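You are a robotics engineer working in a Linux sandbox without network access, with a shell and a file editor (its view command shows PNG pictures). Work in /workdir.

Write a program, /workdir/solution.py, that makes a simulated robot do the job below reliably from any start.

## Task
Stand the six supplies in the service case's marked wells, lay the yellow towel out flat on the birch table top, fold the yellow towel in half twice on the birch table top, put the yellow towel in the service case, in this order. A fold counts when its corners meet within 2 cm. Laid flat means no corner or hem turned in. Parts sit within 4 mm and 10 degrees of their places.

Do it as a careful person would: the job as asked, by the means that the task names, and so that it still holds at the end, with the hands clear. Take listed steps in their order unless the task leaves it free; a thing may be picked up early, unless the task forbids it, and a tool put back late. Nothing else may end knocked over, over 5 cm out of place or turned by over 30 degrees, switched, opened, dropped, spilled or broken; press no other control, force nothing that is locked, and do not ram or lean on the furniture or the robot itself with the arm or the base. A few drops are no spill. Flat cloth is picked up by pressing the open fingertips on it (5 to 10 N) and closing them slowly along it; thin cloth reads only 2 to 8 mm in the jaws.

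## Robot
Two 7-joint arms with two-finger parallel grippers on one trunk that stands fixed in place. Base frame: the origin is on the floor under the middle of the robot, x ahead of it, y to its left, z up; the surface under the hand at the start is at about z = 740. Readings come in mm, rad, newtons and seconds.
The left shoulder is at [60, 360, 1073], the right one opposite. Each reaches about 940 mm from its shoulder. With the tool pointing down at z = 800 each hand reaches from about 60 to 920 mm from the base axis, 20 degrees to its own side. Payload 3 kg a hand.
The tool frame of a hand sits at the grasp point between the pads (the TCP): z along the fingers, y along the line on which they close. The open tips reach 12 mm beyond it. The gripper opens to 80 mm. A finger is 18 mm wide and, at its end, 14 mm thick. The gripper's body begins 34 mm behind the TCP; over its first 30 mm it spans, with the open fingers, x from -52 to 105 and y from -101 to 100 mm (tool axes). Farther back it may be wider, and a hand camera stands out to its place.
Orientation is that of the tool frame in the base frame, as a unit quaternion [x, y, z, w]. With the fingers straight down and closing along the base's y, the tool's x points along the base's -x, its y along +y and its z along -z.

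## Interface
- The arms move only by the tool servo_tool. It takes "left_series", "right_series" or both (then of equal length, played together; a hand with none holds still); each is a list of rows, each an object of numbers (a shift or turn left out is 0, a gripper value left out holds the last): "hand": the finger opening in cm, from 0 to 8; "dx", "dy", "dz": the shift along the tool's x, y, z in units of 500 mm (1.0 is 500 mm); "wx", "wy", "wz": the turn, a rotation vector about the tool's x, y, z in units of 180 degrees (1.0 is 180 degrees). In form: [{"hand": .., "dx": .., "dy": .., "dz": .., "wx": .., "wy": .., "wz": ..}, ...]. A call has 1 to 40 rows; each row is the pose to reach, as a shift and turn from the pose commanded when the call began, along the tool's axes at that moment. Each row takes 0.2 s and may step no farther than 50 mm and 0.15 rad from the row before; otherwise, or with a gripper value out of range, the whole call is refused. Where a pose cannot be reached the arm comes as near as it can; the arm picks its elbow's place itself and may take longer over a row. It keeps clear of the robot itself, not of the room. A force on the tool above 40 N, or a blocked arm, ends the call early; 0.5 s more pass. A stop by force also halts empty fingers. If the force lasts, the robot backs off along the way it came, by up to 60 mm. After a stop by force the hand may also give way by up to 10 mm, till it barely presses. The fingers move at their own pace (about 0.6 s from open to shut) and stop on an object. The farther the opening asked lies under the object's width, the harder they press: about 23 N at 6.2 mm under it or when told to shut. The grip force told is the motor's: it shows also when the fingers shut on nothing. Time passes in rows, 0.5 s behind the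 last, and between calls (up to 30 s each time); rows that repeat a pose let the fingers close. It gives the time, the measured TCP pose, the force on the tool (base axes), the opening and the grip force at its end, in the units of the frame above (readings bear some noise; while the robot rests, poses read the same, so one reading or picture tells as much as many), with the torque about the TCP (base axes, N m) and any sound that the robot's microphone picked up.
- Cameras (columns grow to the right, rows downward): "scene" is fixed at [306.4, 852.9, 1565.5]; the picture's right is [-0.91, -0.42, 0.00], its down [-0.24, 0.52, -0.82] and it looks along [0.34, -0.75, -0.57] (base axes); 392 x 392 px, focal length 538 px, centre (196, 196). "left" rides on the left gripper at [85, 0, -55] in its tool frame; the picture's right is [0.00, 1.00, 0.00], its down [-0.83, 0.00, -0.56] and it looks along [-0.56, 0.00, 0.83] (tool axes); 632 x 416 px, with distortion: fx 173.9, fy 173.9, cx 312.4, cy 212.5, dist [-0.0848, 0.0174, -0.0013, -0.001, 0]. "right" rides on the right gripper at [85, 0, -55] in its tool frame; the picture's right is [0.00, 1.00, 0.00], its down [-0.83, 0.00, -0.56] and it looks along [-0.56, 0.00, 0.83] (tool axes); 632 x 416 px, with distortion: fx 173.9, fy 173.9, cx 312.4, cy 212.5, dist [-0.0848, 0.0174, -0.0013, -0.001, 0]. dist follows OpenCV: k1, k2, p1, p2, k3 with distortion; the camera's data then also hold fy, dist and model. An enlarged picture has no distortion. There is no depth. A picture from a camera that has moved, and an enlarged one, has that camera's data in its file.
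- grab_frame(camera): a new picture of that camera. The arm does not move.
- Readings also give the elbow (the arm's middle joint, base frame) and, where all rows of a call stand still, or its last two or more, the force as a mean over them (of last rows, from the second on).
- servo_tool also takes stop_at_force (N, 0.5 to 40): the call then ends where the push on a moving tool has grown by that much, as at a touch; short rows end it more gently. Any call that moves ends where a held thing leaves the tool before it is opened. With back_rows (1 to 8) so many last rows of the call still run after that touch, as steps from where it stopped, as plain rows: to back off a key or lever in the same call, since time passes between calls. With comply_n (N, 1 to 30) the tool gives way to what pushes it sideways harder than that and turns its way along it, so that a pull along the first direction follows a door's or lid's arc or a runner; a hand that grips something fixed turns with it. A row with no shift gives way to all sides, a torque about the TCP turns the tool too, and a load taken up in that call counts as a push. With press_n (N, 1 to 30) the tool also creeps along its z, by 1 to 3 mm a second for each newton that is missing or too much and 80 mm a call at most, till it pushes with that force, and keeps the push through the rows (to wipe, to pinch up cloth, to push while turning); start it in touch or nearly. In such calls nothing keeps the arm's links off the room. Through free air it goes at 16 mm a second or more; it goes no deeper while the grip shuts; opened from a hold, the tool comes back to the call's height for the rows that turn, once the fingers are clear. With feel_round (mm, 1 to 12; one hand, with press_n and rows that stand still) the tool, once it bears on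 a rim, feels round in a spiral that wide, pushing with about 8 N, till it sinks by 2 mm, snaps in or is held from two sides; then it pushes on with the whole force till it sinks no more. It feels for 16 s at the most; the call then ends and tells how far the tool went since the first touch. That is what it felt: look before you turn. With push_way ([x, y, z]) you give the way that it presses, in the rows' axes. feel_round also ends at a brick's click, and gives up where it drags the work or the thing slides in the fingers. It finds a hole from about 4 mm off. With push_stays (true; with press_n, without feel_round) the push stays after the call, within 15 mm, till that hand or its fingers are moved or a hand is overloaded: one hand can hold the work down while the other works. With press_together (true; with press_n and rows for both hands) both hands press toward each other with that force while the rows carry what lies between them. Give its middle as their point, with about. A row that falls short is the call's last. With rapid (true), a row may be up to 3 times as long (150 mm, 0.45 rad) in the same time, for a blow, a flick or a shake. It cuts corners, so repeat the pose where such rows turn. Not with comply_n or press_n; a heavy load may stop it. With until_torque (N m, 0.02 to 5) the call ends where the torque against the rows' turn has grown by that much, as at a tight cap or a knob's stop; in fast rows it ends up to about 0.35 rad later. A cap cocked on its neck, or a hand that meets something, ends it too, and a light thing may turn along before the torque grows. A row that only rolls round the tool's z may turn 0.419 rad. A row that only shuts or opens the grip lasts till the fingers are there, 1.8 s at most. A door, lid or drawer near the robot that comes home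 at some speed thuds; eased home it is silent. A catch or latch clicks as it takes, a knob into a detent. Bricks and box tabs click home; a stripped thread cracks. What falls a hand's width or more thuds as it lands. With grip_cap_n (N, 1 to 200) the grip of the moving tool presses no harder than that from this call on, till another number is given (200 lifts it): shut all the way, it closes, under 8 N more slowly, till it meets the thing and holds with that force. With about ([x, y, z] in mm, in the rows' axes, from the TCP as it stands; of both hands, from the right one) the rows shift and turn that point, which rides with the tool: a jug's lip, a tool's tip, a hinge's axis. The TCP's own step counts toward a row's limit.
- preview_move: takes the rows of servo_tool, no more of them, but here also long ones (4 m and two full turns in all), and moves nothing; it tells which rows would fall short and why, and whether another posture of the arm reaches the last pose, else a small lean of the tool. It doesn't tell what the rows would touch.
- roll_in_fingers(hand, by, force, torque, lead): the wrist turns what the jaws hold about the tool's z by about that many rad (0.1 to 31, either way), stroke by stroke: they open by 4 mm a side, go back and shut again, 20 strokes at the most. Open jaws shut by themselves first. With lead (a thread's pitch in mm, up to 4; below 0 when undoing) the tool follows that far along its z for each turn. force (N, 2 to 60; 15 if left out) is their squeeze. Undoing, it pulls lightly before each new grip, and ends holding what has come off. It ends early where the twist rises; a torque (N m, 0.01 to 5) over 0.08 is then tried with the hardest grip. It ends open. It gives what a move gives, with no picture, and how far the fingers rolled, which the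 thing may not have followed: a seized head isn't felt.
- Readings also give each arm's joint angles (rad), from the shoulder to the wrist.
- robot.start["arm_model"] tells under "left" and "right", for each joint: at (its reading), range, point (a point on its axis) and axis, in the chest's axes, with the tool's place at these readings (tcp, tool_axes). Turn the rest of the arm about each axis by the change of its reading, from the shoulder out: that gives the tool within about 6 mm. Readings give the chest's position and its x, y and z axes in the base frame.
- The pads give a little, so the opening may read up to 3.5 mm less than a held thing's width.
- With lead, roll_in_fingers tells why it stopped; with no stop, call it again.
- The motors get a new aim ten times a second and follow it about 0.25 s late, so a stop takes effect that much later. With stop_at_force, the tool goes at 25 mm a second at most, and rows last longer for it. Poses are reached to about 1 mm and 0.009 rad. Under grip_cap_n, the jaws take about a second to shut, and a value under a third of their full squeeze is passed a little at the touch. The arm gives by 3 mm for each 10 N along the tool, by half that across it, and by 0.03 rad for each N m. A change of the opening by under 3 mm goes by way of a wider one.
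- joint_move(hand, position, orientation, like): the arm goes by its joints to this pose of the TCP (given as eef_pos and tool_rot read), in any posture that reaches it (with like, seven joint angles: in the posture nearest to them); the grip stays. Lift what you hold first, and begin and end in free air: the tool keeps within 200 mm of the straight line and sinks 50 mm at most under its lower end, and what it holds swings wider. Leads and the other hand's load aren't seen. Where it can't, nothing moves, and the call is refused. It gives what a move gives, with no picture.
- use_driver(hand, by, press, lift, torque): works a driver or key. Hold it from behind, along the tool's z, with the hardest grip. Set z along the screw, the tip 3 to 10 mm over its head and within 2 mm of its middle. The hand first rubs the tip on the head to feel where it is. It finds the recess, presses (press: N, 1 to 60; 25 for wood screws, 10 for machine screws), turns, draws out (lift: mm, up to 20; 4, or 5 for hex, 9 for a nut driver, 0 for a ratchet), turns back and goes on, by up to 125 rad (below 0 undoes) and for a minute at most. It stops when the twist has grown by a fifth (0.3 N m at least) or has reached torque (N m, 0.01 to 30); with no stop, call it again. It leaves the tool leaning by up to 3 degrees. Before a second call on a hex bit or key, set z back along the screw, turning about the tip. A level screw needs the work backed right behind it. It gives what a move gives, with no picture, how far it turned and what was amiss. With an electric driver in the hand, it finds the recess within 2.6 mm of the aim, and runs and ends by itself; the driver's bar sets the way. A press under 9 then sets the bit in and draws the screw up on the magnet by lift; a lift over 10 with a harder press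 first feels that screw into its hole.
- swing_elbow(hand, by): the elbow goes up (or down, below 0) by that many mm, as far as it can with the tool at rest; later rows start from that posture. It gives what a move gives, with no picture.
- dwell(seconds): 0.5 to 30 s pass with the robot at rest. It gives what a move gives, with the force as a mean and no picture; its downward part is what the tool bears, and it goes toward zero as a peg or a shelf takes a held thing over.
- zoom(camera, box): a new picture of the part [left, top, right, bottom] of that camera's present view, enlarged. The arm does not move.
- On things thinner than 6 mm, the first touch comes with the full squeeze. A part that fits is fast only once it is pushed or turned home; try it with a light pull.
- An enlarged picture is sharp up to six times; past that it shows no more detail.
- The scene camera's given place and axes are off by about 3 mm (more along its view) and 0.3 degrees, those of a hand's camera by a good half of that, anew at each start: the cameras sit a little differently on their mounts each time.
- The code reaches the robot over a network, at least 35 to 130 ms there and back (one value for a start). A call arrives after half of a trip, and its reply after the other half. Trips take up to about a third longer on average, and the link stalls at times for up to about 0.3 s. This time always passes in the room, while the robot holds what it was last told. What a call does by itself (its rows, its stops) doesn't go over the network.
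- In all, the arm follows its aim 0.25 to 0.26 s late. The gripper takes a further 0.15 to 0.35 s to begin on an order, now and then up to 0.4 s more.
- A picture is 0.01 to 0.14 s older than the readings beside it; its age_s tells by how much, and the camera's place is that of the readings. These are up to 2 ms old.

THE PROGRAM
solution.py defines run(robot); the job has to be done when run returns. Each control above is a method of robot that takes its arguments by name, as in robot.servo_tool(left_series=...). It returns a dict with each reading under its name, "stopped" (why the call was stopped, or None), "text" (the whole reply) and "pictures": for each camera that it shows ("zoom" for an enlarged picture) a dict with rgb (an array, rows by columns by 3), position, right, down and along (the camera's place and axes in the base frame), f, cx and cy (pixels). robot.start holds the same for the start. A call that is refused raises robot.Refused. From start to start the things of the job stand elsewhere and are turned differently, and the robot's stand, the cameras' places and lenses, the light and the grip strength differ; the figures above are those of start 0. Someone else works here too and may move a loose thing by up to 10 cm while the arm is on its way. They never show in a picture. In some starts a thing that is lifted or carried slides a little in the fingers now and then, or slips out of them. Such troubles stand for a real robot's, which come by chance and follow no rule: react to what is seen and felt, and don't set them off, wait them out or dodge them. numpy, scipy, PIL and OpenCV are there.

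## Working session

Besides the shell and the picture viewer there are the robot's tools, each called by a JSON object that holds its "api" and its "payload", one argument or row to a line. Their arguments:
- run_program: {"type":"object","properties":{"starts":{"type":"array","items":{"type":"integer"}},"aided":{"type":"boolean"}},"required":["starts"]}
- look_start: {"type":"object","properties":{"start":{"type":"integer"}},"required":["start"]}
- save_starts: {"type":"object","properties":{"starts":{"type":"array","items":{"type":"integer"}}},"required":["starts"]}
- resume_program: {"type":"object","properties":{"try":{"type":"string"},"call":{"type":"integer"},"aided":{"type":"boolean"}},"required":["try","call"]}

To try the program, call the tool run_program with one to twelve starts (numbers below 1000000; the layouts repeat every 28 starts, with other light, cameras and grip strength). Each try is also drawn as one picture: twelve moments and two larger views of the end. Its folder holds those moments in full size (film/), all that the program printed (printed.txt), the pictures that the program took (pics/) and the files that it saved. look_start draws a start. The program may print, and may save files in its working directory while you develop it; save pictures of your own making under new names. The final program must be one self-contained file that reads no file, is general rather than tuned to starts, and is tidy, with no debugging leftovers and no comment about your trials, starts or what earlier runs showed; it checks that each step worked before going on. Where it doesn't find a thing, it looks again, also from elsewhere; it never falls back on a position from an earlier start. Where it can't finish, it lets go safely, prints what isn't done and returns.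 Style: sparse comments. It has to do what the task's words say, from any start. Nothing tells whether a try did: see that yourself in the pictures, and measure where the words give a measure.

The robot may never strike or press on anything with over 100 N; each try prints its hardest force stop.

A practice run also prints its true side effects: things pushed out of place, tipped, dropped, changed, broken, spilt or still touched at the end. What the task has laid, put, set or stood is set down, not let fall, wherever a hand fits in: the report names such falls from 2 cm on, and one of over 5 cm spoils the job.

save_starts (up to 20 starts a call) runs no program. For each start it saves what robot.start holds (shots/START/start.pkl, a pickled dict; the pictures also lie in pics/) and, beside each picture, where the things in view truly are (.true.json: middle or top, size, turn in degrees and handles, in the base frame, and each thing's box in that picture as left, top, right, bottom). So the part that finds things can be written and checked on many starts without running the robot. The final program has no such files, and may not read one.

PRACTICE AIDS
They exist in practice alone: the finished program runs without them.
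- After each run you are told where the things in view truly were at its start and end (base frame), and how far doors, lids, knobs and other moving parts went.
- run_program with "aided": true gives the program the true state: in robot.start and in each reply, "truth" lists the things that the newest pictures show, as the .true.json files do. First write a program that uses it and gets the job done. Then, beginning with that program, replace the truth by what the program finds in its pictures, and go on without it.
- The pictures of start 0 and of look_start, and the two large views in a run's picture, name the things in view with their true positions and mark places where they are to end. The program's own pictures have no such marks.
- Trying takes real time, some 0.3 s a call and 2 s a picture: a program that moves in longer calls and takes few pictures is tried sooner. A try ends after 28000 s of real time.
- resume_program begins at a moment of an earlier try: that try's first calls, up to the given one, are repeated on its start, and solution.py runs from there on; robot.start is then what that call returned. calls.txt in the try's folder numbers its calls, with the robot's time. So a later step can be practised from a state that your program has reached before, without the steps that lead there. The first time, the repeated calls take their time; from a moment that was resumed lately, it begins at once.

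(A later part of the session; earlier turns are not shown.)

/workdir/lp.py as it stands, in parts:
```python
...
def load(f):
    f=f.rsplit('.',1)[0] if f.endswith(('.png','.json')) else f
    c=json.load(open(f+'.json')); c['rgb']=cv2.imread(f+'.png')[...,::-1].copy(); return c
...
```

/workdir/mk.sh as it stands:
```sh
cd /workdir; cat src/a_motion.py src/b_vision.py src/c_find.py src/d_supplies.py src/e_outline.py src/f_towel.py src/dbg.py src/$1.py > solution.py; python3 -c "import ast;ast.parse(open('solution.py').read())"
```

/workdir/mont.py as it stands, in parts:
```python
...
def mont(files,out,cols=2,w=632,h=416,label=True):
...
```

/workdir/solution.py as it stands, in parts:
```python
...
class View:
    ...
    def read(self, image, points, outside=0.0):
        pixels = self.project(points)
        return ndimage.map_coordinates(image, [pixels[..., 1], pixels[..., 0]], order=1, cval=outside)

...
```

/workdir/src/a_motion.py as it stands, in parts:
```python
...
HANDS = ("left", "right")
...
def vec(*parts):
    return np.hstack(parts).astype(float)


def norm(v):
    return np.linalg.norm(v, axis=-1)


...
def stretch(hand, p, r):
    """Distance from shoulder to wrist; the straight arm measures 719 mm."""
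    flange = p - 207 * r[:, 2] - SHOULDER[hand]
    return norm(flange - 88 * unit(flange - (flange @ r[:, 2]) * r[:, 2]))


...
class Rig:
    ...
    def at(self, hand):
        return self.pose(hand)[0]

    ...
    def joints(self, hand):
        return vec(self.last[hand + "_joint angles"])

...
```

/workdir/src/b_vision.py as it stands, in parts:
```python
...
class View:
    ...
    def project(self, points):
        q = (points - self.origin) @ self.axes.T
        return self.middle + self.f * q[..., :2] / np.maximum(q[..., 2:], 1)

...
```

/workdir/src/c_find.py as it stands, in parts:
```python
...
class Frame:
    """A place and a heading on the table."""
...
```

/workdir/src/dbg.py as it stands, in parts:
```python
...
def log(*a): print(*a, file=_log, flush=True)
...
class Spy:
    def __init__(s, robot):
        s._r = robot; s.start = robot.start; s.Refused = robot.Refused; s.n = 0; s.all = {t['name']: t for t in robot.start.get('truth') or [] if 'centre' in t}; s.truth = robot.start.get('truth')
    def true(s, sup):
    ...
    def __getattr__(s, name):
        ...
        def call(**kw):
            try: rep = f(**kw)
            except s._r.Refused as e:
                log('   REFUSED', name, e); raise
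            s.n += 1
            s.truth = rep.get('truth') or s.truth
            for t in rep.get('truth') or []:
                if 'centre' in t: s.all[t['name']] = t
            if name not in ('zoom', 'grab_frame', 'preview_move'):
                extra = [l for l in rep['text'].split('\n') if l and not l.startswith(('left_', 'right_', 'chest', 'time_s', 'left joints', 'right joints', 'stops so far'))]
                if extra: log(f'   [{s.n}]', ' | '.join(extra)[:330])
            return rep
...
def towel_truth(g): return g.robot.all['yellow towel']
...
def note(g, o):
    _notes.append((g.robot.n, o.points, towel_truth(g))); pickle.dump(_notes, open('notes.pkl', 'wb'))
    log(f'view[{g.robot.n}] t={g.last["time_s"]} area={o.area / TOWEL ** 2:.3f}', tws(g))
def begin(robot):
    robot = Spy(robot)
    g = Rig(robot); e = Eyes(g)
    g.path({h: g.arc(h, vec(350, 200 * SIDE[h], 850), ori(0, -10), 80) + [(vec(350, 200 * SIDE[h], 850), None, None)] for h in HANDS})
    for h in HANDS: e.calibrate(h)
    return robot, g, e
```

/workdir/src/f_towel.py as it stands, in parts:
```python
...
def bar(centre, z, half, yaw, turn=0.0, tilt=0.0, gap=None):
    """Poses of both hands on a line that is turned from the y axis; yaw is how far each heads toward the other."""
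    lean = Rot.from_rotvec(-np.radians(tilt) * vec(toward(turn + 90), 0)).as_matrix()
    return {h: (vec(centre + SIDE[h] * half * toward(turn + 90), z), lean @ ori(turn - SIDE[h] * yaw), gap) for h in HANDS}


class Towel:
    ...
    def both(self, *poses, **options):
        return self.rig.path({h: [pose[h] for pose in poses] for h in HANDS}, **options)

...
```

{"api": "run_program", "payload": {
  "starts": [0,1,2,3,4,5],
  "aided": true
}}

```text
start 0: the program crashed; ended at 43 s after 23 calls; force stops 0; side effects: none; picture: runs/042_start0/film.png
truly, at the start (base frame, mm): air duster can middle [828.0, 158.0, 789.0], turned -57.0 degrees; screen cleaner bottle middle [848.0, -76.0, 781.0], turned 119.0 degrees; foam swab tube middle [849.0, 237.0, 782.0], turned -38.0 degrees; thermal paste jar middle [776.0, -109.0, 763.0], turned -56.0 degrees; fan oil bottle middle [833.0, -10.0, 773.0], turned 117.0 degrees; solder coil tube middle [869.0, 47.0, 776.0], turned 113.0 degrees; yellow towel middle [671.0, -217.0, 762.0], its own corners [[778.0, -180.0, 751.0], [730.0, -235.0, 741.0], [642.0, -309.0, 751.0], [615.0, -114.0, 741.0]], 19% lying open; birch table top top [711.0, 15.0, 740.0], turned 90.0 degrees; service case top [671.0, 47.0, 747.0], turned 90.0 degrees; tube amplifier chassis middle [691.0, 565.0, 799.0], turned -90.0 degrees; preamp tube middle [699.0, 777.0, 782.0], turned -10.0 degrees; blue t-shirt middle [556.0, -604.0, 781.0], its own corners (two of the hem, then the upper outer ends) [[420.0, -560.0, 742.0], [556.0, -586.0, 741.0], [470.0, -680.0, 743.0], [486.0, -525.0, 741.0]], the middle of its top edge [695.0, -612.0, 749.0], 13% lying open
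truly, at the end (base frame, mm): air duster can middle [828.0, 158.0, 789.0], turned -57.0 degrees; screen cleaner bottle middle [848.0, -76.0, 781.0], turned 119.0 degrees; foam swab tube middle [849.0, 237.0, 782.0], turned -38.0 degrees; thermal paste jar middle [776.0, -109.0, 763.0], turned -56.0 degrees; fan oil bottle middle [833.0, -10.0, 773.0], turned 117.0 degrees; solder coil tube middle [869.0, 47.0, 776.0], turned 113.0 degrees; yellow towel middle [694.0, -284.0, 760.0], its own corners [[801.0, -245.0, 747.0], [735.0, -288.0, 741.0], [659.0, -386.0, 768.0], [608.0, -189.0, 744.0]], 21% lying open; birch table top top [711.0, 15.0, 740.0], turned 90.0 degrees; service case top [671.0, 47.0, 747.0], turned 90.0 degrees; tube amplifier chassis middle [691.0, 565.0, 799.0], turned -90.0 degrees; amplifier knob middle [621.0, 365.0, 749.0], turned -130.0 degrees; service kit leaflet middle [1006.0, 32.0, 873.0], turned -90.0 degrees; amplifier knob middle [621.0, 305.0, 749.0], turned -65.0 degrees; amplifier knob middle [677.0, 365.0, 749.0], turned -30.0 degrees
Traceback (most recent call last):
  File "solution.py", line 1046, in run
    T.spread()
    ~~~~~~~~^^
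  File "solution.py", line 973, in spread
    self.lay(*self.choose(self.overview()))
              ~~~~~~~~~~~^^^^^^^^^^^^^^^^^
  File "solution.py", line 922, in choose
    raise Failed("the towel lies out of reach")
<run_path>.Failed: the towel lies out of reach

start 1: the program crashed; ended at 44 s after 24 calls; force stops 0; side effects: none; picture: runs/042_start1/film.png
truly, at the start (base frame, mm): air duster can middle [819.0, 12.0, 789.0], turned -53.0 degrees; screen cleaner bottle middle [790.0, -180.0, 781.0], turned 74.0 degrees; foam swab tube middle [765.0, 86.0, 782.0], turned -42.0 degrees; thermal paste jar middle [769.0, -75.0, 763.0], turned 136.0 degrees; fan oil bottle middle [810.0, -236.0, 773.0], turned -70.0 degrees; solder coil tube middle [829.0, -76.0, 776.0], turned -100.0 degrees; yellow towel middle [598.0, -334.0, 763.0], its own corners [[678.0, -277.0, 741.0], [652.0, -369.0, 741.0], [542.0, -382.0, 756.0], [547.0, -207.0, 741.0]], 22% lying open; birch table top top [661.0, -135.0, 740.0], turned 90.0 degrees; service case top [621.0, -103.0, 747.0], turned 90.0 degrees; service case middle [621.0, -60.0, 756.0], turned -90.0 degrees; amplifier knob middle [571.0, 155.0, 749.0], turned -65.0 degrees; amplifier knob middle [627.0, 155.0, 749.0], turned -110.0 degrees; fuse cap middle [683.0, 155.0, 753.0], turned -90.0 degrees; amplifier knob middle [571.0, 215.0, 749.0], turned -130.0 degrees; tube shield middle [739.0, 155.0, 771.0], turned -90.0 degrees; amplifier knob middle [627.0, 215.0, 749.0], turned -30.0 degrees
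truly, at the end (base frame, mm): air duster can middle [819.0, 12.0, 789.0], turned -53.0 degrees; screen cleaner bottle middle [790.0, -180.0, 781.0], turned 74.0 degrees; foam swab tube middle [765.0, 86.0, 782.0], turned -42.0 degrees; thermal paste jar middle [769.0, -75.0, 763.0], turned 136.0 degrees; fan oil bottle middle [810.0, -236.0, 773.0], turned -70.0 degrees; solder coil tube middle [829.0, -76.0, 776.0], turned -100.0 degrees; yellow towel middle [600.0, -405.0, 755.0], its own corners [[692.0, -313.0, 748.0], [657.0, -418.0, 741.0], [549.0, -464.0, 767.0], [502.0, -304.0, 741.0]], 25% lying open; birch table top top [661.0, -135.0, 740.0], turned 90.0 degrees; service case top [621.0, -103.0, 747.0], turned 90.0 degrees; cartridge fuse middle [595.0, 627.0, 760.0], turned 90.0 degrees; preamp tube middle [649.0, 627.0, 782.0], turned -10.0 degrees; pilot bulb middle [595.0, 733.0, 763.0], turned -90.0 degrees; power tube middle [703.0, 627.0, 796.0], turned -125.0 degrees; tube amplifier chassis middle [641.0, 415.0, 799.0], turned -90.0 degrees; preamp tube middle [649.0, 733.0, 782.0], turned -50.0 degrees; tube block middle [676.0, 680.0, 750.0], turned -90.0 degrees
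Traceback (most recent call last):
  File "solution.py", line 1046, in run
    T.spread()
    ~~~~~~~~^^
  File "solution.py", line 973, in spread
    self.lay(*self.choose(self.overview()))
              ~~~~~~~~~~~^^^^^^^^^^^^^^^^^
  File "solution.py", line 922, in choose
    raise Failed("the towel lies out of reach")
<run_path>.Failed: the towel lies out of reach

start 2: the program ran to its end; ended at 166 s after 78 calls; force stops 0; side effects: none; picture: runs/042_start2/film.png
truly, at the start (base frame, mm): air duster can middle [805.0, 205.0, 789.0], turned -64.0 degrees; screen cleaner bottle middle [754.0, 69.0, 781.0], turned 169.0 degrees; foam swab tube middle [799.0, 270.0, 782.0], turned -26.0 degrees; thermal paste jar middle [711.0, -44.0, 763.0], turned -108.0 degrees; fan oil bottle middle [814.0, 135.0, 773.0], turned -86.0 degrees; solder coil tube middle [792.0, 16.0, 776.0], turned -65.0 degrees; yellow towel middle [572.0, -133.0, 759.0], its own corners [[688.0, -130.0, 744.0], [641.0, -169.0, 741.0], [538.0, -218.0, 741.0], [514.0, -4.0, 741.0]], 29% lying open; birch table top top [661.0, 65.0, 740.0], turned 90.0 degrees; service case top [621.0, 97.0, 747.0], turned 90.0 degrees; tube shield middle [739.0, 355.0, 771.0], turned -90.0 degrees; service case middle [621.0, 140.0, 756.0], turned -90.0 degrees; fuse cap middle [683.0, 355.0, 753.0], turned -90.0 degrees; amplifier knob middle [627.0, 355.0, 749.0], turned -110.0 degrees; amplifier knob middle [571.0, 355.0, 749.0], turned -65.0 degrees; tube shield middle [795.0, 355.0, 771.0], turned -90.0 degrees; amplifier knob middle [627.0, 415.0, 749.0], turned -30.0 degrees
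truly, at the end (base frame, mm): air duster can middle [805.0, 205.0, 789.0], turned -64.0 degrees; screen cleaner bottle middle [754.0, 69.0, 781.0], turned 169.0 degrees; foam swab tube middle [799.0, 270.0, 782.0], turned -26.0 degrees; thermal paste jar middle [711.0, -44.0, 763.0], turned -108.0 degrees; fan oil bottle middle [814.0, 135.0, 773.0], turned -86.0 degrees; solder coil tube middle [792.0, 16.0, 776.0], turned -65.0 degrees; yellow towel middle [537.0, -248.0, 749.0], its own corners [[701.0, -149.0, 745.0], [646.0, -347.0, 741.0], [411.0, -331.0, 742.0], [402.0, -109.0, 752.0]], 65% lying open; birch table top top [661.0, 65.0, 740.0], turned 90.0 degrees; service case top [621.0, 97.0, 747.0], turned 90.0 degrees; tube amplifier chassis middle [641.0, 615.0, 799.0], turned -90.0 degrees; amplifier knob middle [571.0, 415.0, 749.0], turned -130.0 degrees; amplifier knob middle [571.0, 355.0, 749.0], turned -65.0 degrees; amplifier knob middle [627.0, 415.0, 749.0], turned -30.0 degrees; amplifier knob middle [627.0, 355.0, 749.0], turned -110.0 degrees; amplifier knob middle [683.0, 415.0, 749.0], turned -80.0 degrees; cartridge fuse middle [595.0, 827.0, 760.0], turned 90.0 degrees

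start 3: the program ran to its end; ended at 195 s after 85 calls; force stops 0; side effects: none; picture: runs/042_start3/film.png
truly, at the start (base frame, mm): air duster can middle [809.0, 240.0, 789.0], turned -155.0 degrees; screen cleaner bottle middle [820.0, 2.0, 781.0], turned 170.0 degrees; foam swab tube middle [793.0, 318.0, 782.0], turned -17.0 degrees; thermal paste jar middle [778.0, 113.0, 763.0], turned -98.0 degrees; fan oil bottle middle [739.0, -26.0, 773.0], turned 1.0 degrees; solder coil tube middle [786.0, 182.0, 776.0], turned 40.0 degrees; yellow towel middle [585.0, -127.0, 759.0], its own corners [[707.0, -152.0, 744.0], [634.0, -182.0, 741.0], [528.0, -202.0, 742.0], [582.0, 13.0, 741.0]], 31% lying open; birch table top top [661.0, 115.0, 740.0], turned 90.0 degrees; service case top [621.0, 147.0, 747.0], turned 90.0 degrees; service case middle [621.0, 190.0, 756.0], turned -90.0 degrees; amplifier knob middle [571.0, 405.0, 749.0], turned -65.0 degrees; amplifier knob middle [627.0, 405.0, 749.0], turned -110.0 degrees; blue t-shirt middle [506.0, -504.0, 781.0], its own corners (two of the hem, then the upper outer ends) [[370.0, -460.0, 742.0], [506.0, -486.0, 741.0], [420.0, -580.0, 743.0], [436.0, -425.0, 741.0]], the middle of its top edge [645.0, -512.0, 749.0], 13% lying open; amplifier knob middle [571.0, 465.0, 749.0], turned -130.0 degrees; fuse cap middle [683.0, 405.0, 753.0], turned -90.0 degrees; amplifier knob middle [627.0, 465.0, 749.0], turned -30.0 degrees
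truly, at the end (base frame, mm): air duster can middle [809.0, 240.0, 789.0], turned -155.0 degrees; screen cleaner bottle middle [820.0, 2.0, 781.0], turned 170.0 degrees; foam swab tube middle [793.0, 318.0, 782.0], turned -17.0 degrees; thermal paste jar middle [778.0, 113.0, 763.0], turned -98.0 degrees; fan oil bottle middle [739.0, -26.0, 773.0], turned 1.0 degrees; solder coil tube middle [786.0, 182.0, 776.0], turned 40.0 degrees; yellow towel middle [464.0, -126.0, 746.0], its own corners [[563.0, -15.0, 741.0], [624.0, -218.0, 753.0], [355.0, -304.0, 744.0], [402.0, -29.0, 741.0]], 68% lying open; birch table top top [661.0, 115.0, 740.0], turned 90.0 degrees; service case top [621.0, 147.0, 747.0], turned 90.0 degrees; amplifier knob middle [571.0, 465.0, 749.0], turned -130.0 degrees; amplifier knob middle [571.0, 405.0, 749.0], turned -65.0 degrees; tube amplifier chassis middle [641.0, 665.0, 799.0], turned -90.0 degrees; amplifier knob middle [627.0, 465.0, 749.0], turned -30.0 degrees; amplifier knob middle [627.0, 405.0, 749.0], turned -110.0 degrees; amplifier knob middle [683.0, 465.0, 749.0], turned -80.0 degrees; fuse cap middle [683.0, 405.0, 753.0], turned -90.0 degrees

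start 4: the program crashed; ended at 79 s after 39 calls; force stops 0; side effects: none; picture: runs/042_start4/film.png
truly, at the start (base frame, mm): air duster can middle [796.0, -143.0, 789.0], turned 12.0 degrees; screen cleaner bottle middle [811.0, 134.0, 781.0], turned -53.0 degrees; foam swab tube middle [826.0, 222.0, 782.0], turned -25.0 degrees; thermal paste jar middle [760.0, 75.0, 763.0], turned -78.0 degrees; fan oil bottle middle [777.0, 15.0, 773.0], turned 127.0 degrees; solder coil tube middle [784.0, -43.0, 776.0], turned 68.0 degrees; yellow towel middle [615.0, -237.0, 760.0], its own corners [[726.0, -203.0, 745.0], [685.0, -253.0, 741.0], [579.0, -325.0, 741.0], [537.0, -125.0, 759.0]], 25% lying open; birch table top top [661.0, 15.0, 740.0], turned 90.0 degrees; service case top [621.0, 47.0, 747.0], turned 90.0 degrees; service case middle [621.0, 90.0, 756.0], turned -90.0 degrees; tube shield middle [739.0, 305.0, 771.0], turned -90.0 degrees; fuse cap middle [683.0, 305.0, 753.0], turned -90.0 degrees; amplifier knob middle [627.0, 305.0, 749.0], turned -110.0 degrees; amplifier knob middle [571.0, 305.0, 749.0], turned -65.0 degrees; tube shield middle [795.0, 305.0, 771.0], turned -90.0 degrees; amplifier knob middle [627.0, 365.0, 749.0], turned -30.0 degrees
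truly, at the end (base frame, mm): air duster can middle [796.0, -143.0, 789.0], turned 12.0 degrees; screen cleaner bottle middle [811.0, 134.0, 781.0], turned -53.0 degrees; foam swab tube middle [826.0, 222.0, 782.0], turned -25.0 degrees; thermal paste jar middle [760.0, 75.0, 763.0], turned -78.0 degrees; fan oil bottle middle [777.0, 15.0, 773.0], turned 127.0 degrees; solder coil tube middle [784.0, -43.0, 776.0], turned 68.0 degrees; yellow towel middle [643.0, -359.0, 754.0], its own corners [[759.0, -296.0, 741.0], [710.0, -348.0, 741.0], [655.0, -458.0, 741.0], [505.0, -277.0, 742.0]], 32% lying open; birch table top top [661.0, 15.0, 740.0], turned 90.0 degrees; service case top [621.0, 47.0, 747.0], turned 90.0 degrees; tube amplifier chassis middle [641.0, 565.0, 799.0], turned -90.0 degrees; amplifier knob middle [571.0, 365.0, 749.0], turned -130.0 degrees; amplifier knob middle [627.0, 365.0, 749.0], turned -30.0 degrees; preamp tube middle [649.0, 777.0, 782.0], turned -10.0 degrees; amplifier knob middle [571.0, 305.0, 749.0], turned -65.0 degrees; blue t-shirt middle [506.0, -604.0, 781.0], its own corners (two of the hem, then the upper outer ends) [[370.0, -560.0, 742.0], [506.0, -586.0, 741.0], [420.0, -680.0, 743.0], [436.0, -525.0, 741.0]], the middle of its top edge [645.0, -612.0, 749.0], 13% lying open; power tube middle [703.0, 777.0, 796.0], turned -125.0 degrees
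Traceback (most recent call last):
  File "solution.py", line 1046, in run
    T.spread()
    ~~~~~~~~^^
  File "solution.py", line 973, in spread
    self.lay(*self.choose(self.overview()))
              ~~~~~~~~~~~^^^^^^^^^^^^^^^^^
  File "solution.py", line 922, in choose
    raise Failed("the towel lies out of reach")
<run_path>.Failed: the towel lies out of reach

start 5: the program ran to its end; ended at 170 s after 71 calls; force stops 0; side effects: none; picture: runs/042_start5/film.png
truly, at the start (base frame, mm): air duster can middle [768.0, 193.0, 789.0], turned -88.0 degrees; screen cleaner bottle middle [823.0, -56.0, 781.0], turned 99.0 degrees; foam swab tube middle [828.0, 239.0, 782.0], turned -68.0 degrees; thermal paste jar middle [830.0, 113.0, 763.0], turned -44.0 degrees; fan oil bottle middle [823.0, 173.0, 773.0], turned 134.0 degrees; solder coil tube middle [769.0, -114.0, 776.0], turned -102.0 degrees; yellow towel middle [572.0, -147.0, 760.0], its own corners [[691.0, -151.0, 744.0], [638.0, -194.0, 741.0], [530.0, -226.0, 741.0], [559.0, -28.0, 741.0]], 30% lying open; birch table top top [661.0, 65.0, 740.0], turned 90.0 degrees; service case top [621.0, 97.0, 747.0], turned 90.0 degrees; amplifier knob middle [571.0, 355.0, 749.0], turned -65.0 degrees; amplifier knob middle [627.0, 355.0, 749.0], turned -110.0 degrees; amplifier knob middle [571.0, 415.0, 749.0], turned -130.0 degrees; fuse cap middle [683.0, 355.0, 753.0], turned -90.0 degrees; amplifier knob middle [627.0, 415.0, 749.0], turned -30.0 degrees; tube shield middle [739.0, 355.0, 771.0], turned -90.0 degrees; service case middle [621.0, 140.0, 756.0], turned -90.0 degrees
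truly, at the end (base frame, mm): air duster can middle [768.0, 193.0, 789.0], turned -88.0 degrees; screen cleaner bottle middle [823.0, -56.0, 781.0], turned 99.0 degrees; foam swab tube middle [828.0, 239.0, 782.0], turned -68.0 degrees; thermal paste jar middle [830.0, 113.0, 763.0], turned -44.0 degrees; fan oil bottle middle [823.0, 173.0, 773.0], turned 134.0 degrees; solder coil tube middle [769.0, -114.0, 776.0], turned -102.0 degrees; yellow towel middle [464.0, -178.0, 744.0], its own corners [[541.0, 7.0, 741.0], [618.0, -282.0, 762.0], [363.0, -349.0, 741.0], [448.0, -56.0, 741.0]], 74% lying open; birch table top top [661.0, 65.0, 740.0], turned 90.0 degrees; service case top [621.0, 97.0, 747.0], turned 90.0 degrees; tube amplifier chassis middle [641.0, 615.0, 799.0], turned -90.0 degrees; amplifier knob middle [571.0, 415.0, 749.0], turned -130.0 degrees; amplifier knob middle [571.0, 355.0, 749.0], turned -65.0 degrees; amplifier knob middle [627.0, 415.0, 749.0], turned -30.0 degrees; amplifier knob middle [627.0, 355.0, 749.0], turned -110.0 degrees; amplifier knob middle [683.0, 415.0, 749.0], turned -80.0 degrees; cartridge fuse middle [595.0, 827.0, 760.0], turned 90.0 degrees
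```

```bash
cd /workdir && cat > tl.sh <<'EOF'
# towel log of the last batch + montage of overviews
cd /workdir; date; n=${N:-$(ls runs | tail -1 | cut -c1-3)}
for d in runs/${n}_*; do echo "== $d"; grep -v "calib\|changed by as much${X:+\\|$X}" $d/log.txt | cut -c1-${W:-170}; done
python3 - $n ${C:-4} <<'PY'
import sys,glob,pickle,cv2,numpy as np,lp,mont
rows=[];C=int(sys.argv[2])
for d in sorted(glob.glob(f'runs/{sys.argv[1]}_*')):
    try: notes=pickle.load(open(d+'/notes.pkl','rb'))
    except Exception: continue
    row=[]; pics=sorted(glob.glob(d+'/pics/*_zoom.png'))
    for n,pts,t in notes[-C:]:
        f=f'{d}/pics/{n:03d}_zoom'
        try: c=lp.load(f)
        except Exception: continue
        im=c['rgb'][...,::-1].copy()
        for i,k in enumerate(lp.project(c,t['own_corners'])): cv2.circle(im,tuple(int(a) for a in k),9,(255,0,0),1); cv2.putText(im,str(i),(int(k[0])+8,int(k[1])),0,.6,(255,0,0),1)
        im=im[:,90:542].copy(); cv2.putText(im,f'{d[9:]} {n}',(3,16),0,.6,(0,90,0),2); row.append(im)
    rows+=row+[np.zeros((9,9,3),np.uint8)]*(C-len(row))
R=len(rows)//C
mont.mont([rows[r*C+c] for c in range(C) for r in range(R)] if R>C else rows,'v/a.png',max(R,C),320,294)
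PY
EOF
sh tl.sh
```

```text
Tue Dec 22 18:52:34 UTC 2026
== runs/042_start0
view[7] t=11.5 area=0.194 own=[[778,-180,751],[730,-235,741],[642,-309,751],[615,-114,741]] open=0.19 top=813.0 
pair 1.18 -1 [([593.0, -115.0], np.float64(1.0), 'c3:22'), ([645.0, -309.0], np.float64(0.39), 'c2:3')]
  seen [ 646. -304.] 0.0 c2:6
 pinch right [ 660. -270.  756.] 9.8
  seen [ 614. -192.] 0 c3:6
view[23] t=42.3 area=0.214 own=[[801,-245,747],[735,-288,741],[659,-386,768],[608,-189,744]] open=0.21 top=798.0 
== runs/042_start1
view[7] t=10.7 area=0.220 own=[[678,-277,741],[652,-369,741],[542,-382,756],[547,-207,741]] open=0.22 top=816.0 
pair 0.72 -1 [([549.0, -207.0], np.float64(0.37), 'c3:2'), ([543.0, -381.0], np.float64(0.78), 'c2:1')]
  seen [ 548. -381.] 0.54 c2:6
 pinch right [ 584. -376.  757.] 5.6
  seen [ 507. -306.] 0.99 c3:1
view[24] t=43.5 area=0.244 own=[[692,-313,748],[657,-418,741],[549,-464,767],[502,-304,741]] open=0.25 top=800.0 
== runs/042_start2
view[7] t=10.3 area=0.284 own=[[688,-130,744],[641,-169,741],[538,-218,741],[514,-4,741]] open=0.29 top=802.0 
pair 1.83 -1 [([475.0, -11.0], np.float64(0.97), 'c3:39'), ([536.0, -215.0], np.float64(1.0), 'c2:4')]
  seen [ 535. -217.] 1.0 c2:3
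 pinch right [ 520. -184.  756.] 3.0
  seen [461. -23.] 0.92 c3:1
 pinch left [478. -55. 754.] 2.0
 taut 237 [ 0.  -2.6 -0.3] 2.0 2.9
 lay [ 770. -205.] [ 380. -205.]
view[35] t=73.6 area=0.750 own=[[655,-63,741],[601,-307,741],[345,-331,749],[402,-58,741]] open=0.74 top=775.0 
pair 1.73 1 [([653.0, -63.0], np.float64(1.0), 'c0:2'), ([633.0, -323.0], np.float64(0.85), 'c1:36')]
  seen [ 628. -324.] 1.0 c1:32
 pinch right [ 606. -297.  755.] 3.9
  seen [675. -98.] 1.0 c0:1
 pinch left [ 646. -116.  754.] 2.3
 taut 193 [-0.2 -3.6 -0.7] 2.3 4.0
 lay [ 370. -205.] [ 640. -205.]
view[61] t=131.3 area=0.624 own=[[671,-98,744],[635,-316,741],[413,-330,743],[393,-113,752]] open=0.61 top=782.0 
pair 1.78 1 [([670.0, -97.0], np.float64(1.0), 'c0:1'), ([670.0, -324.0], np.float64(0.99), 'c1:36')]
  seen [ 662. -320.] 0.62 c1:27
 pinch right [ 635. -297.  755.] 3.9
  seen [ 654. -134.] 0 c0:50
view[78] t=166.2 area=0.655 own=[[701,-149,745],[646,-347,741],[411,-331,742],[402,-109,752]] open=0.65 top=779.0 
== runs/042_start3
view[7] t=10.5 area=0.298 own=[[707,-152,744],[634,-182,741],[528,-202,742],[582,13,741]] open=0.31 top=810.0 
pair 1.52 -1 [([580.0, 12.0], np.float64(0.89), 'c3:2'), ([526.0, -201.0], np.float64(1.0), 'c2:2')]
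  seen [ 526. -202.] 1.0 c2:2
 pinch right [ 512. -168.  755.] 2.6
  seen [560. -23.] 0 c3:69
 pinch left [544. -56. 754.] 2.4
 taut 240 [-0.1 -2.2 -0.3] 2.1 2.6
 lay [ 780. -155.] [ 380. -155.]
view[33] t=72.5 area=0.790 own=[[586,56,741],[631,-225,751],[353,-300,741],[404,-14,741]] open=0.79 top=770.0 
pair 1.15 -1 [([357.0, 11.0], np.float64(0.65), 'c3:53'), ([352.0, -298.0], np.float64(0.69), 'c2:2')]
  seen [ 352. -299.] 0.85 c2:1
 pinch right [ 386. -280.  755.] 2.5
  seen [355. -15.] 0.44 c3:49
 pinch left [386. -37. 755.] 3.1
 taut 253 [-0.4 -2.6 -1.1] 3.1 2.7
 lay [ 780. -155.] [ 380. -155.]
view[59] t=133.9 area=0.718 own=[[575,-29,741],[627,-225,753],[352,-303,749],[402,-29,741]] open=0.71 top=765.0 
pair 0.49 -1 [([355.0, -7.0], np.float64(0.56), 'c3:52'), ([350.0, -306.0], np.float64(0.0), 'c2:4')]
  seen [ 353. -301.] 0 c2:2
 pinch right [ 373. -272.  754.] 3.8
  seen [359. -23.] 0.13 c3:46
 pinch left [389. -44. 755.] 4.2
 taut 237 [ 0.9 -2.2  0. ] 3.9 3.9
 lay [ 780. -155.] [ 380. -155.]
view[85] t=194.3 area=0.686 own=[[563,-15,741],[624,-218,753],[355,-304,744],[402,-29,741]] open=0.68 top=768.0 
== runs/042_start4
view[7] t=10.9 area=0.250 own=[[726,-203,745],[685,-253,741],[579,-325,741],[537,-125,759]] open=0.25 top=808.0 
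pair 1.2 -1 [([537.0, -120.0], np.float64(0.93), 'c3:5'), ([613.0, -334.0], np.float64(0.79), 'c2:35')]
  seen [ 582. -322.] 1.0 c2:4
 pinch right [ 598. -290.  754.] 8.5
  seen [ 600. -224.] 0 c3:81
view[23] t=43.7 area=0.257 own=[[734,-218,741],[700,-280,741],[620,-395,741],[524,-205,756]] open=0.26 top=813.0 
pair 0.83 -1 [([523.0, -204.0], np.float64(1.0), 'c3:2'), ([637.0, -408.0], np.float64(0.03), 'c2:21')]
  seen [ 630. -392.] 0.37 c2:10
 pinch right [ 615. -360.  758.] 7.8
   [32] left hand out of reach, approached as far as the arm can: row 1 (row 1: the arm would meet the other arm; short by 26.0 mm and 0.0 rad)
  seen [ 538. -269.] 0 c3:35
view[39] t=79.2 area=0.318 own=[[759,-296,741],[710,-348,741],[655,-458,741],[505,-277,742]] open=0.32 top=795.0 
== runs/042_start5
view[7] t=10.9 area=0.298 own=[[691,-151,744],[638,-194,741],[530,-226,741],[559,-28,741]] open=0.3 top=804.0 
pair 1.86 -1 [([558.0, -28.0], np.float64(0.97), 'c3:1'), ([529.0, -224.0], np.float64(1.0), 'c2:2')]
  seen [ 528. -225.] 1.0 c2:2
 pinch right [ 518. -190.  756.] 3.6
  seen [543. -59.] 0 c3:90
 pinch left [529. -90. 754.] 2.2
 taut 261 [-0.2 -1.7  0.7] 2.2 2.7
 lay [ 780. -205.] [ 380. -205.]
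view[34] t=80.5 area=0.727 own=[[568,17,741],[605,-269,744],[358,-357,741],[454,-57,741]] open=0.73 top=762.0 
pair 0.84 1 [([574.0, -3.0], np.float64(0.58), 'c0:21'), ([633.0, -257.0], np.float64(0.42), 'c1:30')]
  seen [ 630. -259.] 0.12 c1:27
 pinch right [ 603. -236.  756.] 0.1
view[45] t=104.6 area=0.735 own=[[588,7,741],[596,-274,742],[362,-360,741],[456,-59,741]] open=0.74 top=758.0 
pair 1.58 -1 [([369.0, -35.0], np.float64(1.0), 'c3:90'), ([357.0, -359.0], np.float64(0.71), 'c2:5')]
  seen [ 362. -360.] 0.06 c2:0
 pinch right [ 382. -331.  754.] 2.7
  seen [368. -41.] 0.94 c3:89
 pinch left [402. -60. 755.] 2.4
 taut 272 [ 1.4 -2.1 -0.6] 2.6 2.7
 lay [ 780. -205.] [ 380. -205.]
view[71] t=169.5 area=0.745 own=[[541,7,741],[618,-282,762],[363,-349,741],[448,-56,741]] open=0.74 top=764.0 
```

View /workdir/v/a.png

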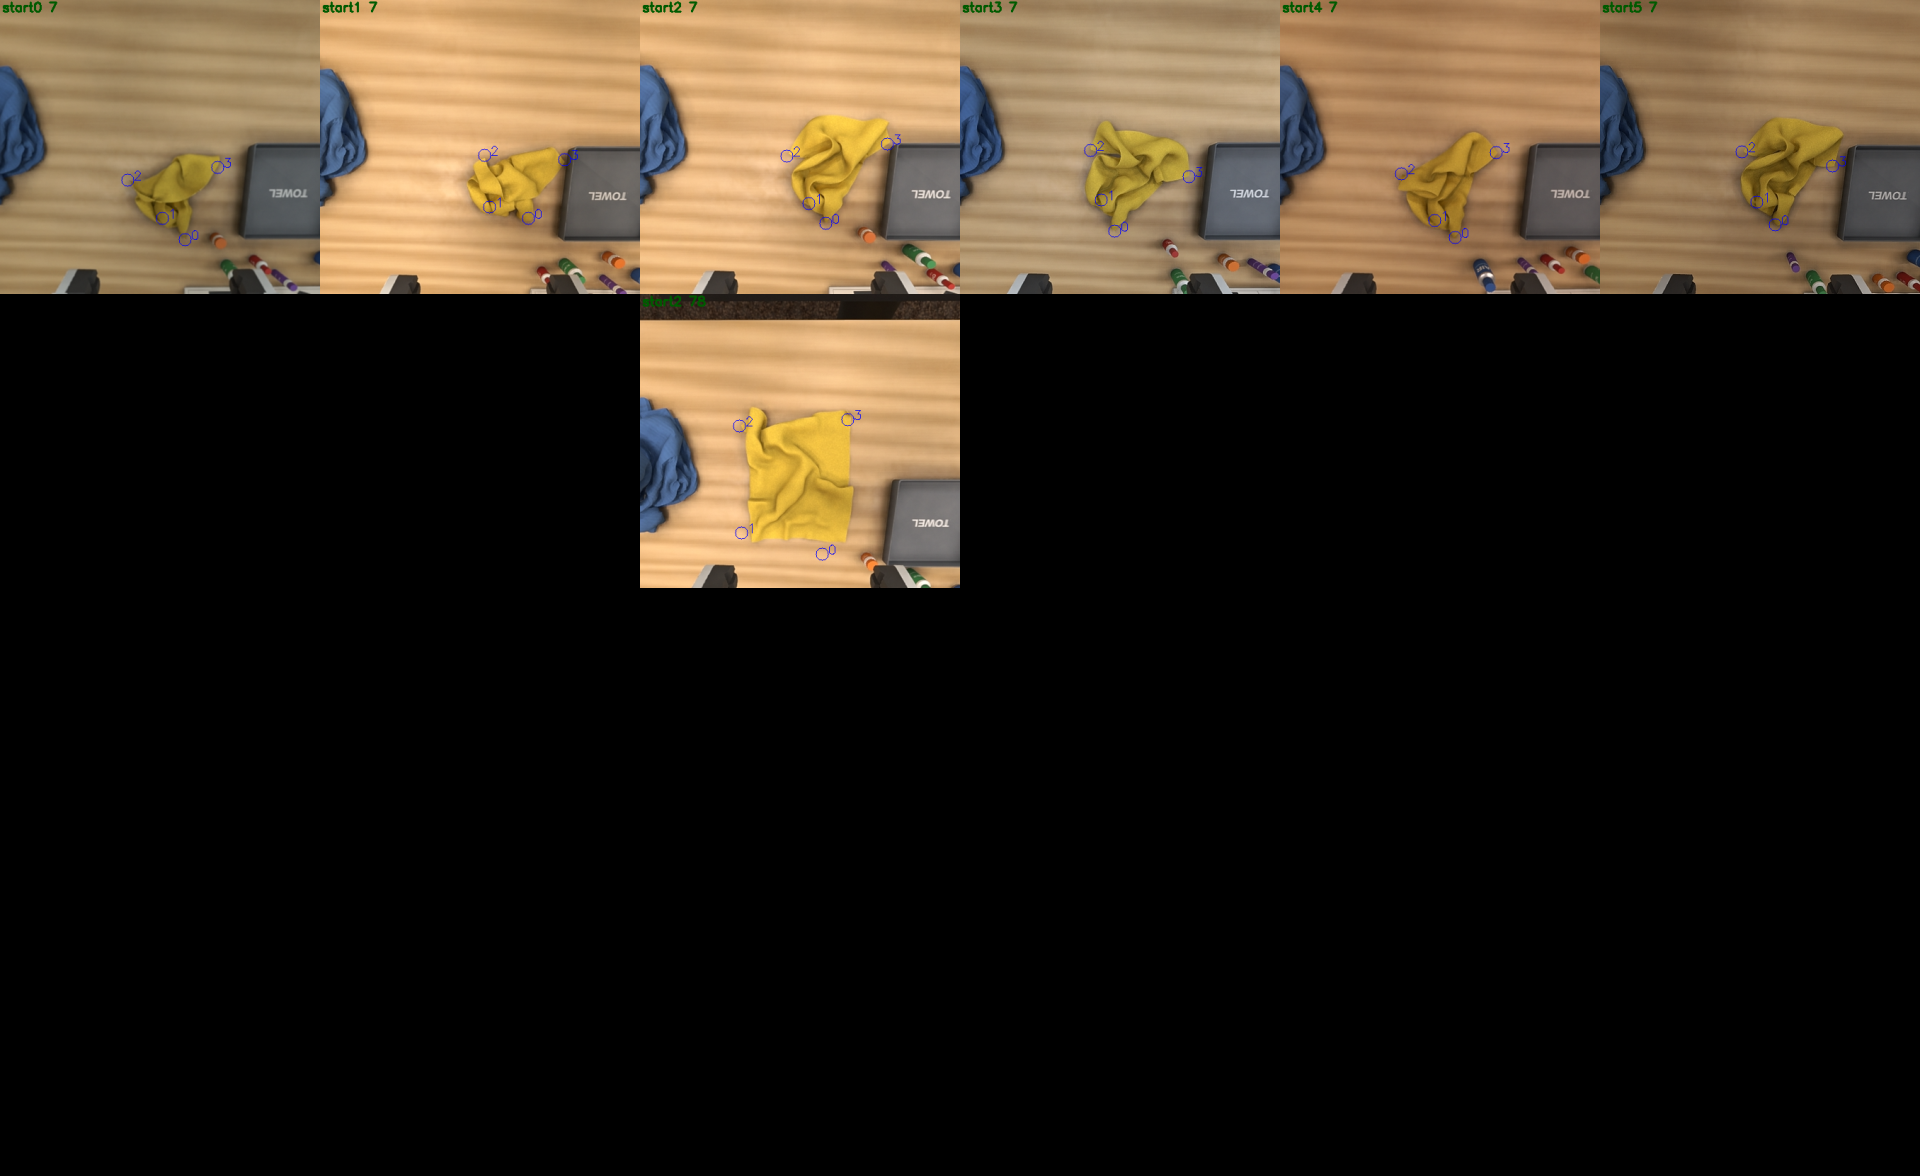

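```bash
cd /workdir && ls runs/042_start2/pics | grep png | tr '\n' ' '; head -12 runs/042_start2/calls.txt | cut -c1-100; ls -la --time-style=full-iso runs/042_start2/solution.py runs/042_start2/film.png solution.py | cut -c30-
python3 - <<'EOF'
import re
s=open('src/dbg.py').read()
s=s.replace("_notes.append((g.robot.n, o.points, towel_truth(g)))","_notes.append((g.robot.zooms, o.points, towel_truth(g)))")
s=s.replace("s.n = 0; s.all","s.n = 0; s.zooms = 0; s.all").replace("            s.n += 1\n","            s.n += 1; s.zooms += name == 'zoom'\n")
open('src/dbg.py','w').write(s)
s=open('tl.sh').read()
s=s.replace("f=f'{d}/pics/{n:03d}_zoom'","f=pics[(sum(' zoom' in l for l in open(d+'/calls.txt').readlines()[:n]) if sys.argv[1]=='042' else n)-1]")
open('tl.sh','w').write(s)
EOF
sh tl.sh >/dev/null
```

```text
000_left.png 000_right.png 000_scene.png 002_zoom.png 003_zoom.png 007_zoom.png 008_zoom.png 012_zoom.png 021_zoom.png 044_zoom.png 045_zoom.png 050_zoom.png 059_zoom.png 078_zoom.png 079_zoom.png 083_zoom.png 091_zoom.png 099_zoom.png 100_zoom.png 1 3.4 s servo_tool
2 3.5 s zoom
3 3.6 s zoom
4 7.3 s servo_tool
5 10.3 s servo_tool
6 10.4 s zoom
7 10.5 s zoom
8 14.9 s servo_tool
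9 15.9 s servo_tool
10 16.0 s zoom
11 18.1 s servo_tool
12 19.6 s servo_tool
358 1970-01-01 00:00:00.000000000 +0000 runs/042_start2/film.png
423 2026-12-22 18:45:15.084168542 +0000 runs/042_start2/solution.py
423 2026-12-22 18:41:59.736784027 +0000 solution.py
```

View /workdir/v/a.png

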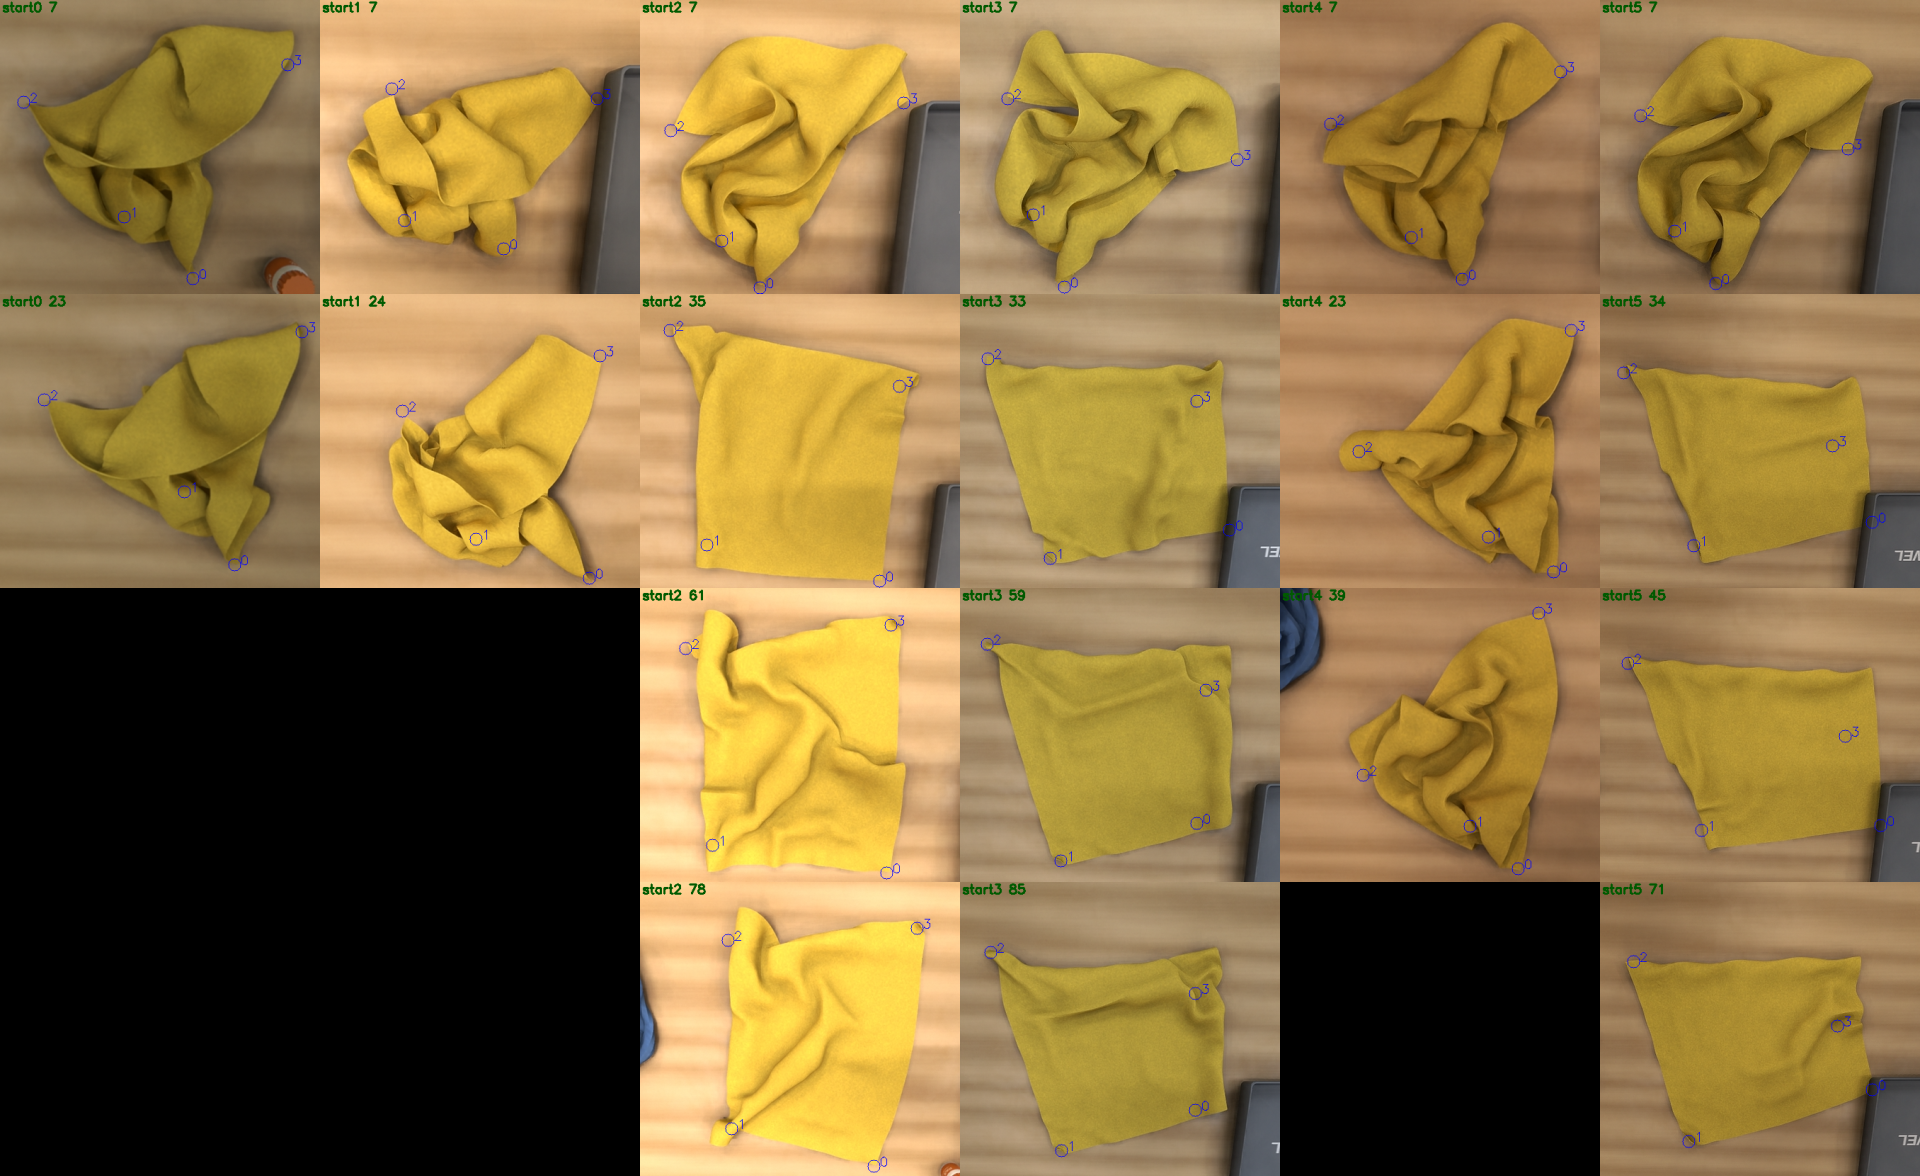

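```bash
cd /workdir
cat > src/e12.py <<'EOF'
def run(robot):
    robot, g, e = begin(robot)
    T = Towel(g, e, Frame(robot.all['service case']['centre'], 0))
    for y in (-105, -205, -305, -405):
        for tilt in (-25, -40):
            T.both(bar(vec(500, y), 1090, 128, 135))
            log(y, tilt)
            for x, z, t in ((215, 1090, tilt), (215, 980, tilt), (380, 930, tilt / 2)):
                b = bar(vec(x, y), z, 128, 135, 0, t)
                T.both(b)
                log('  ', [(round(norm(g.at(h) - b[h][0])), round(stretch(h, *b[h][:2]))) for h in HANDS], g.joints('right').round(1))
EOF
sh mk.sh e12
```

```text
(no output)
```

{"api": "run_program", "payload": {
  "starts": [1],
  "aided": true
}}

```text
start 1: the program ran to its end; ended at 72 s after 35 calls; force stops 0; side effects: none; picture: runs/043_start1/film.png
truly, at the start (base frame, mm): air duster can middle [819.0, 12.0, 789.0], turned -53.0 degrees; screen cleaner bottle middle [790.0, -180.0, 781.0], turned 74.0 degrees; foam swab tube middle [765.0, 86.0, 782.0], turned -42.0 degrees; thermal paste jar middle [769.0, -75.0, 763.0], turned 136.0 degrees; fan oil bottle middle [810.0, -236.0, 773.0], turned -70.0 degrees; solder coil tube middle [829.0, -76.0, 776.0], turned -100.0 degrees; yellow towel middle [598.0, -334.0, 763.0], its own corners [[678.0, -277.0, 741.0], [652.0, -369.0, 741.0], [542.0, -382.0, 756.0], [547.0, -207.0, 741.0]], 22% lying open; birch table top top [661.0, -135.0, 740.0], turned 90.0 degrees; service case top [621.0, -103.0, 747.0], turned 90.0 degrees; service case middle [621.0, -60.0, 756.0], turned -90.0 degrees; amplifier knob middle [571.0, 155.0, 749.0], turned -65.0 degrees; amplifier knob middle [627.0, 155.0, 749.0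], turned -110.0 degrees; fuse cap middle [683.0, 155.0, 753.0], turned -90.0 degrees; amplifier knob middle [571.0, 215.0, 749.0], turned -130.0 degrees; tube shield middle [739.0, 155.0, 771.0], turned -90.0 degrees; amplifier knob middle [627.0, 215.0, 749.0], turned -30.0 degrees
truly, at the end (base frame, mm): air duster can middle [819.0, 12.0, 789.0], turned -53.0 degrees; screen cleaner bottle middle [790.0, -180.0, 781.0], turned 74.0 degrees; foam swab tube middle [765.0, 86.0, 782.0], turned -42.0 degrees; thermal paste jar middle [769.0, -75.0, 763.0], turned 136.0 degrees; fan oil bottle middle [810.0, -236.0, 773.0], turned -70.0 degrees; solder coil tube middle [829.0, -76.0, 776.0], turned -100.0 degrees; yellow towel middle [598.0, -334.0, 763.0], its own corners [[678.0, -277.0, 741.0], [652.0, -369.0, 741.0], [542.0, -382.0, 756.0], [547.0, -207.0, 741.0]], 22% lying open; birch table top top [661.0, -135.0, 740.0], turned 90.0 degrees; service case top [621.0, -103.0, 747.0], turned 90.0 degrees; blue t-shirt middle [506.0, -754.0, 781.0], its own corners (two of the hem, then the upper outer ends) [[370.0, -710.0, 742.0], [506.0, -736.0, 741.0], [420.0, -830.0, 743.0], [436.0, -675.0, 741.0]], the middle of its top edge [645.0, -762.0, 749.0], 13% lying open; service case middle [621.0, -60.0, 756.0], turned -90.0 degrees
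```

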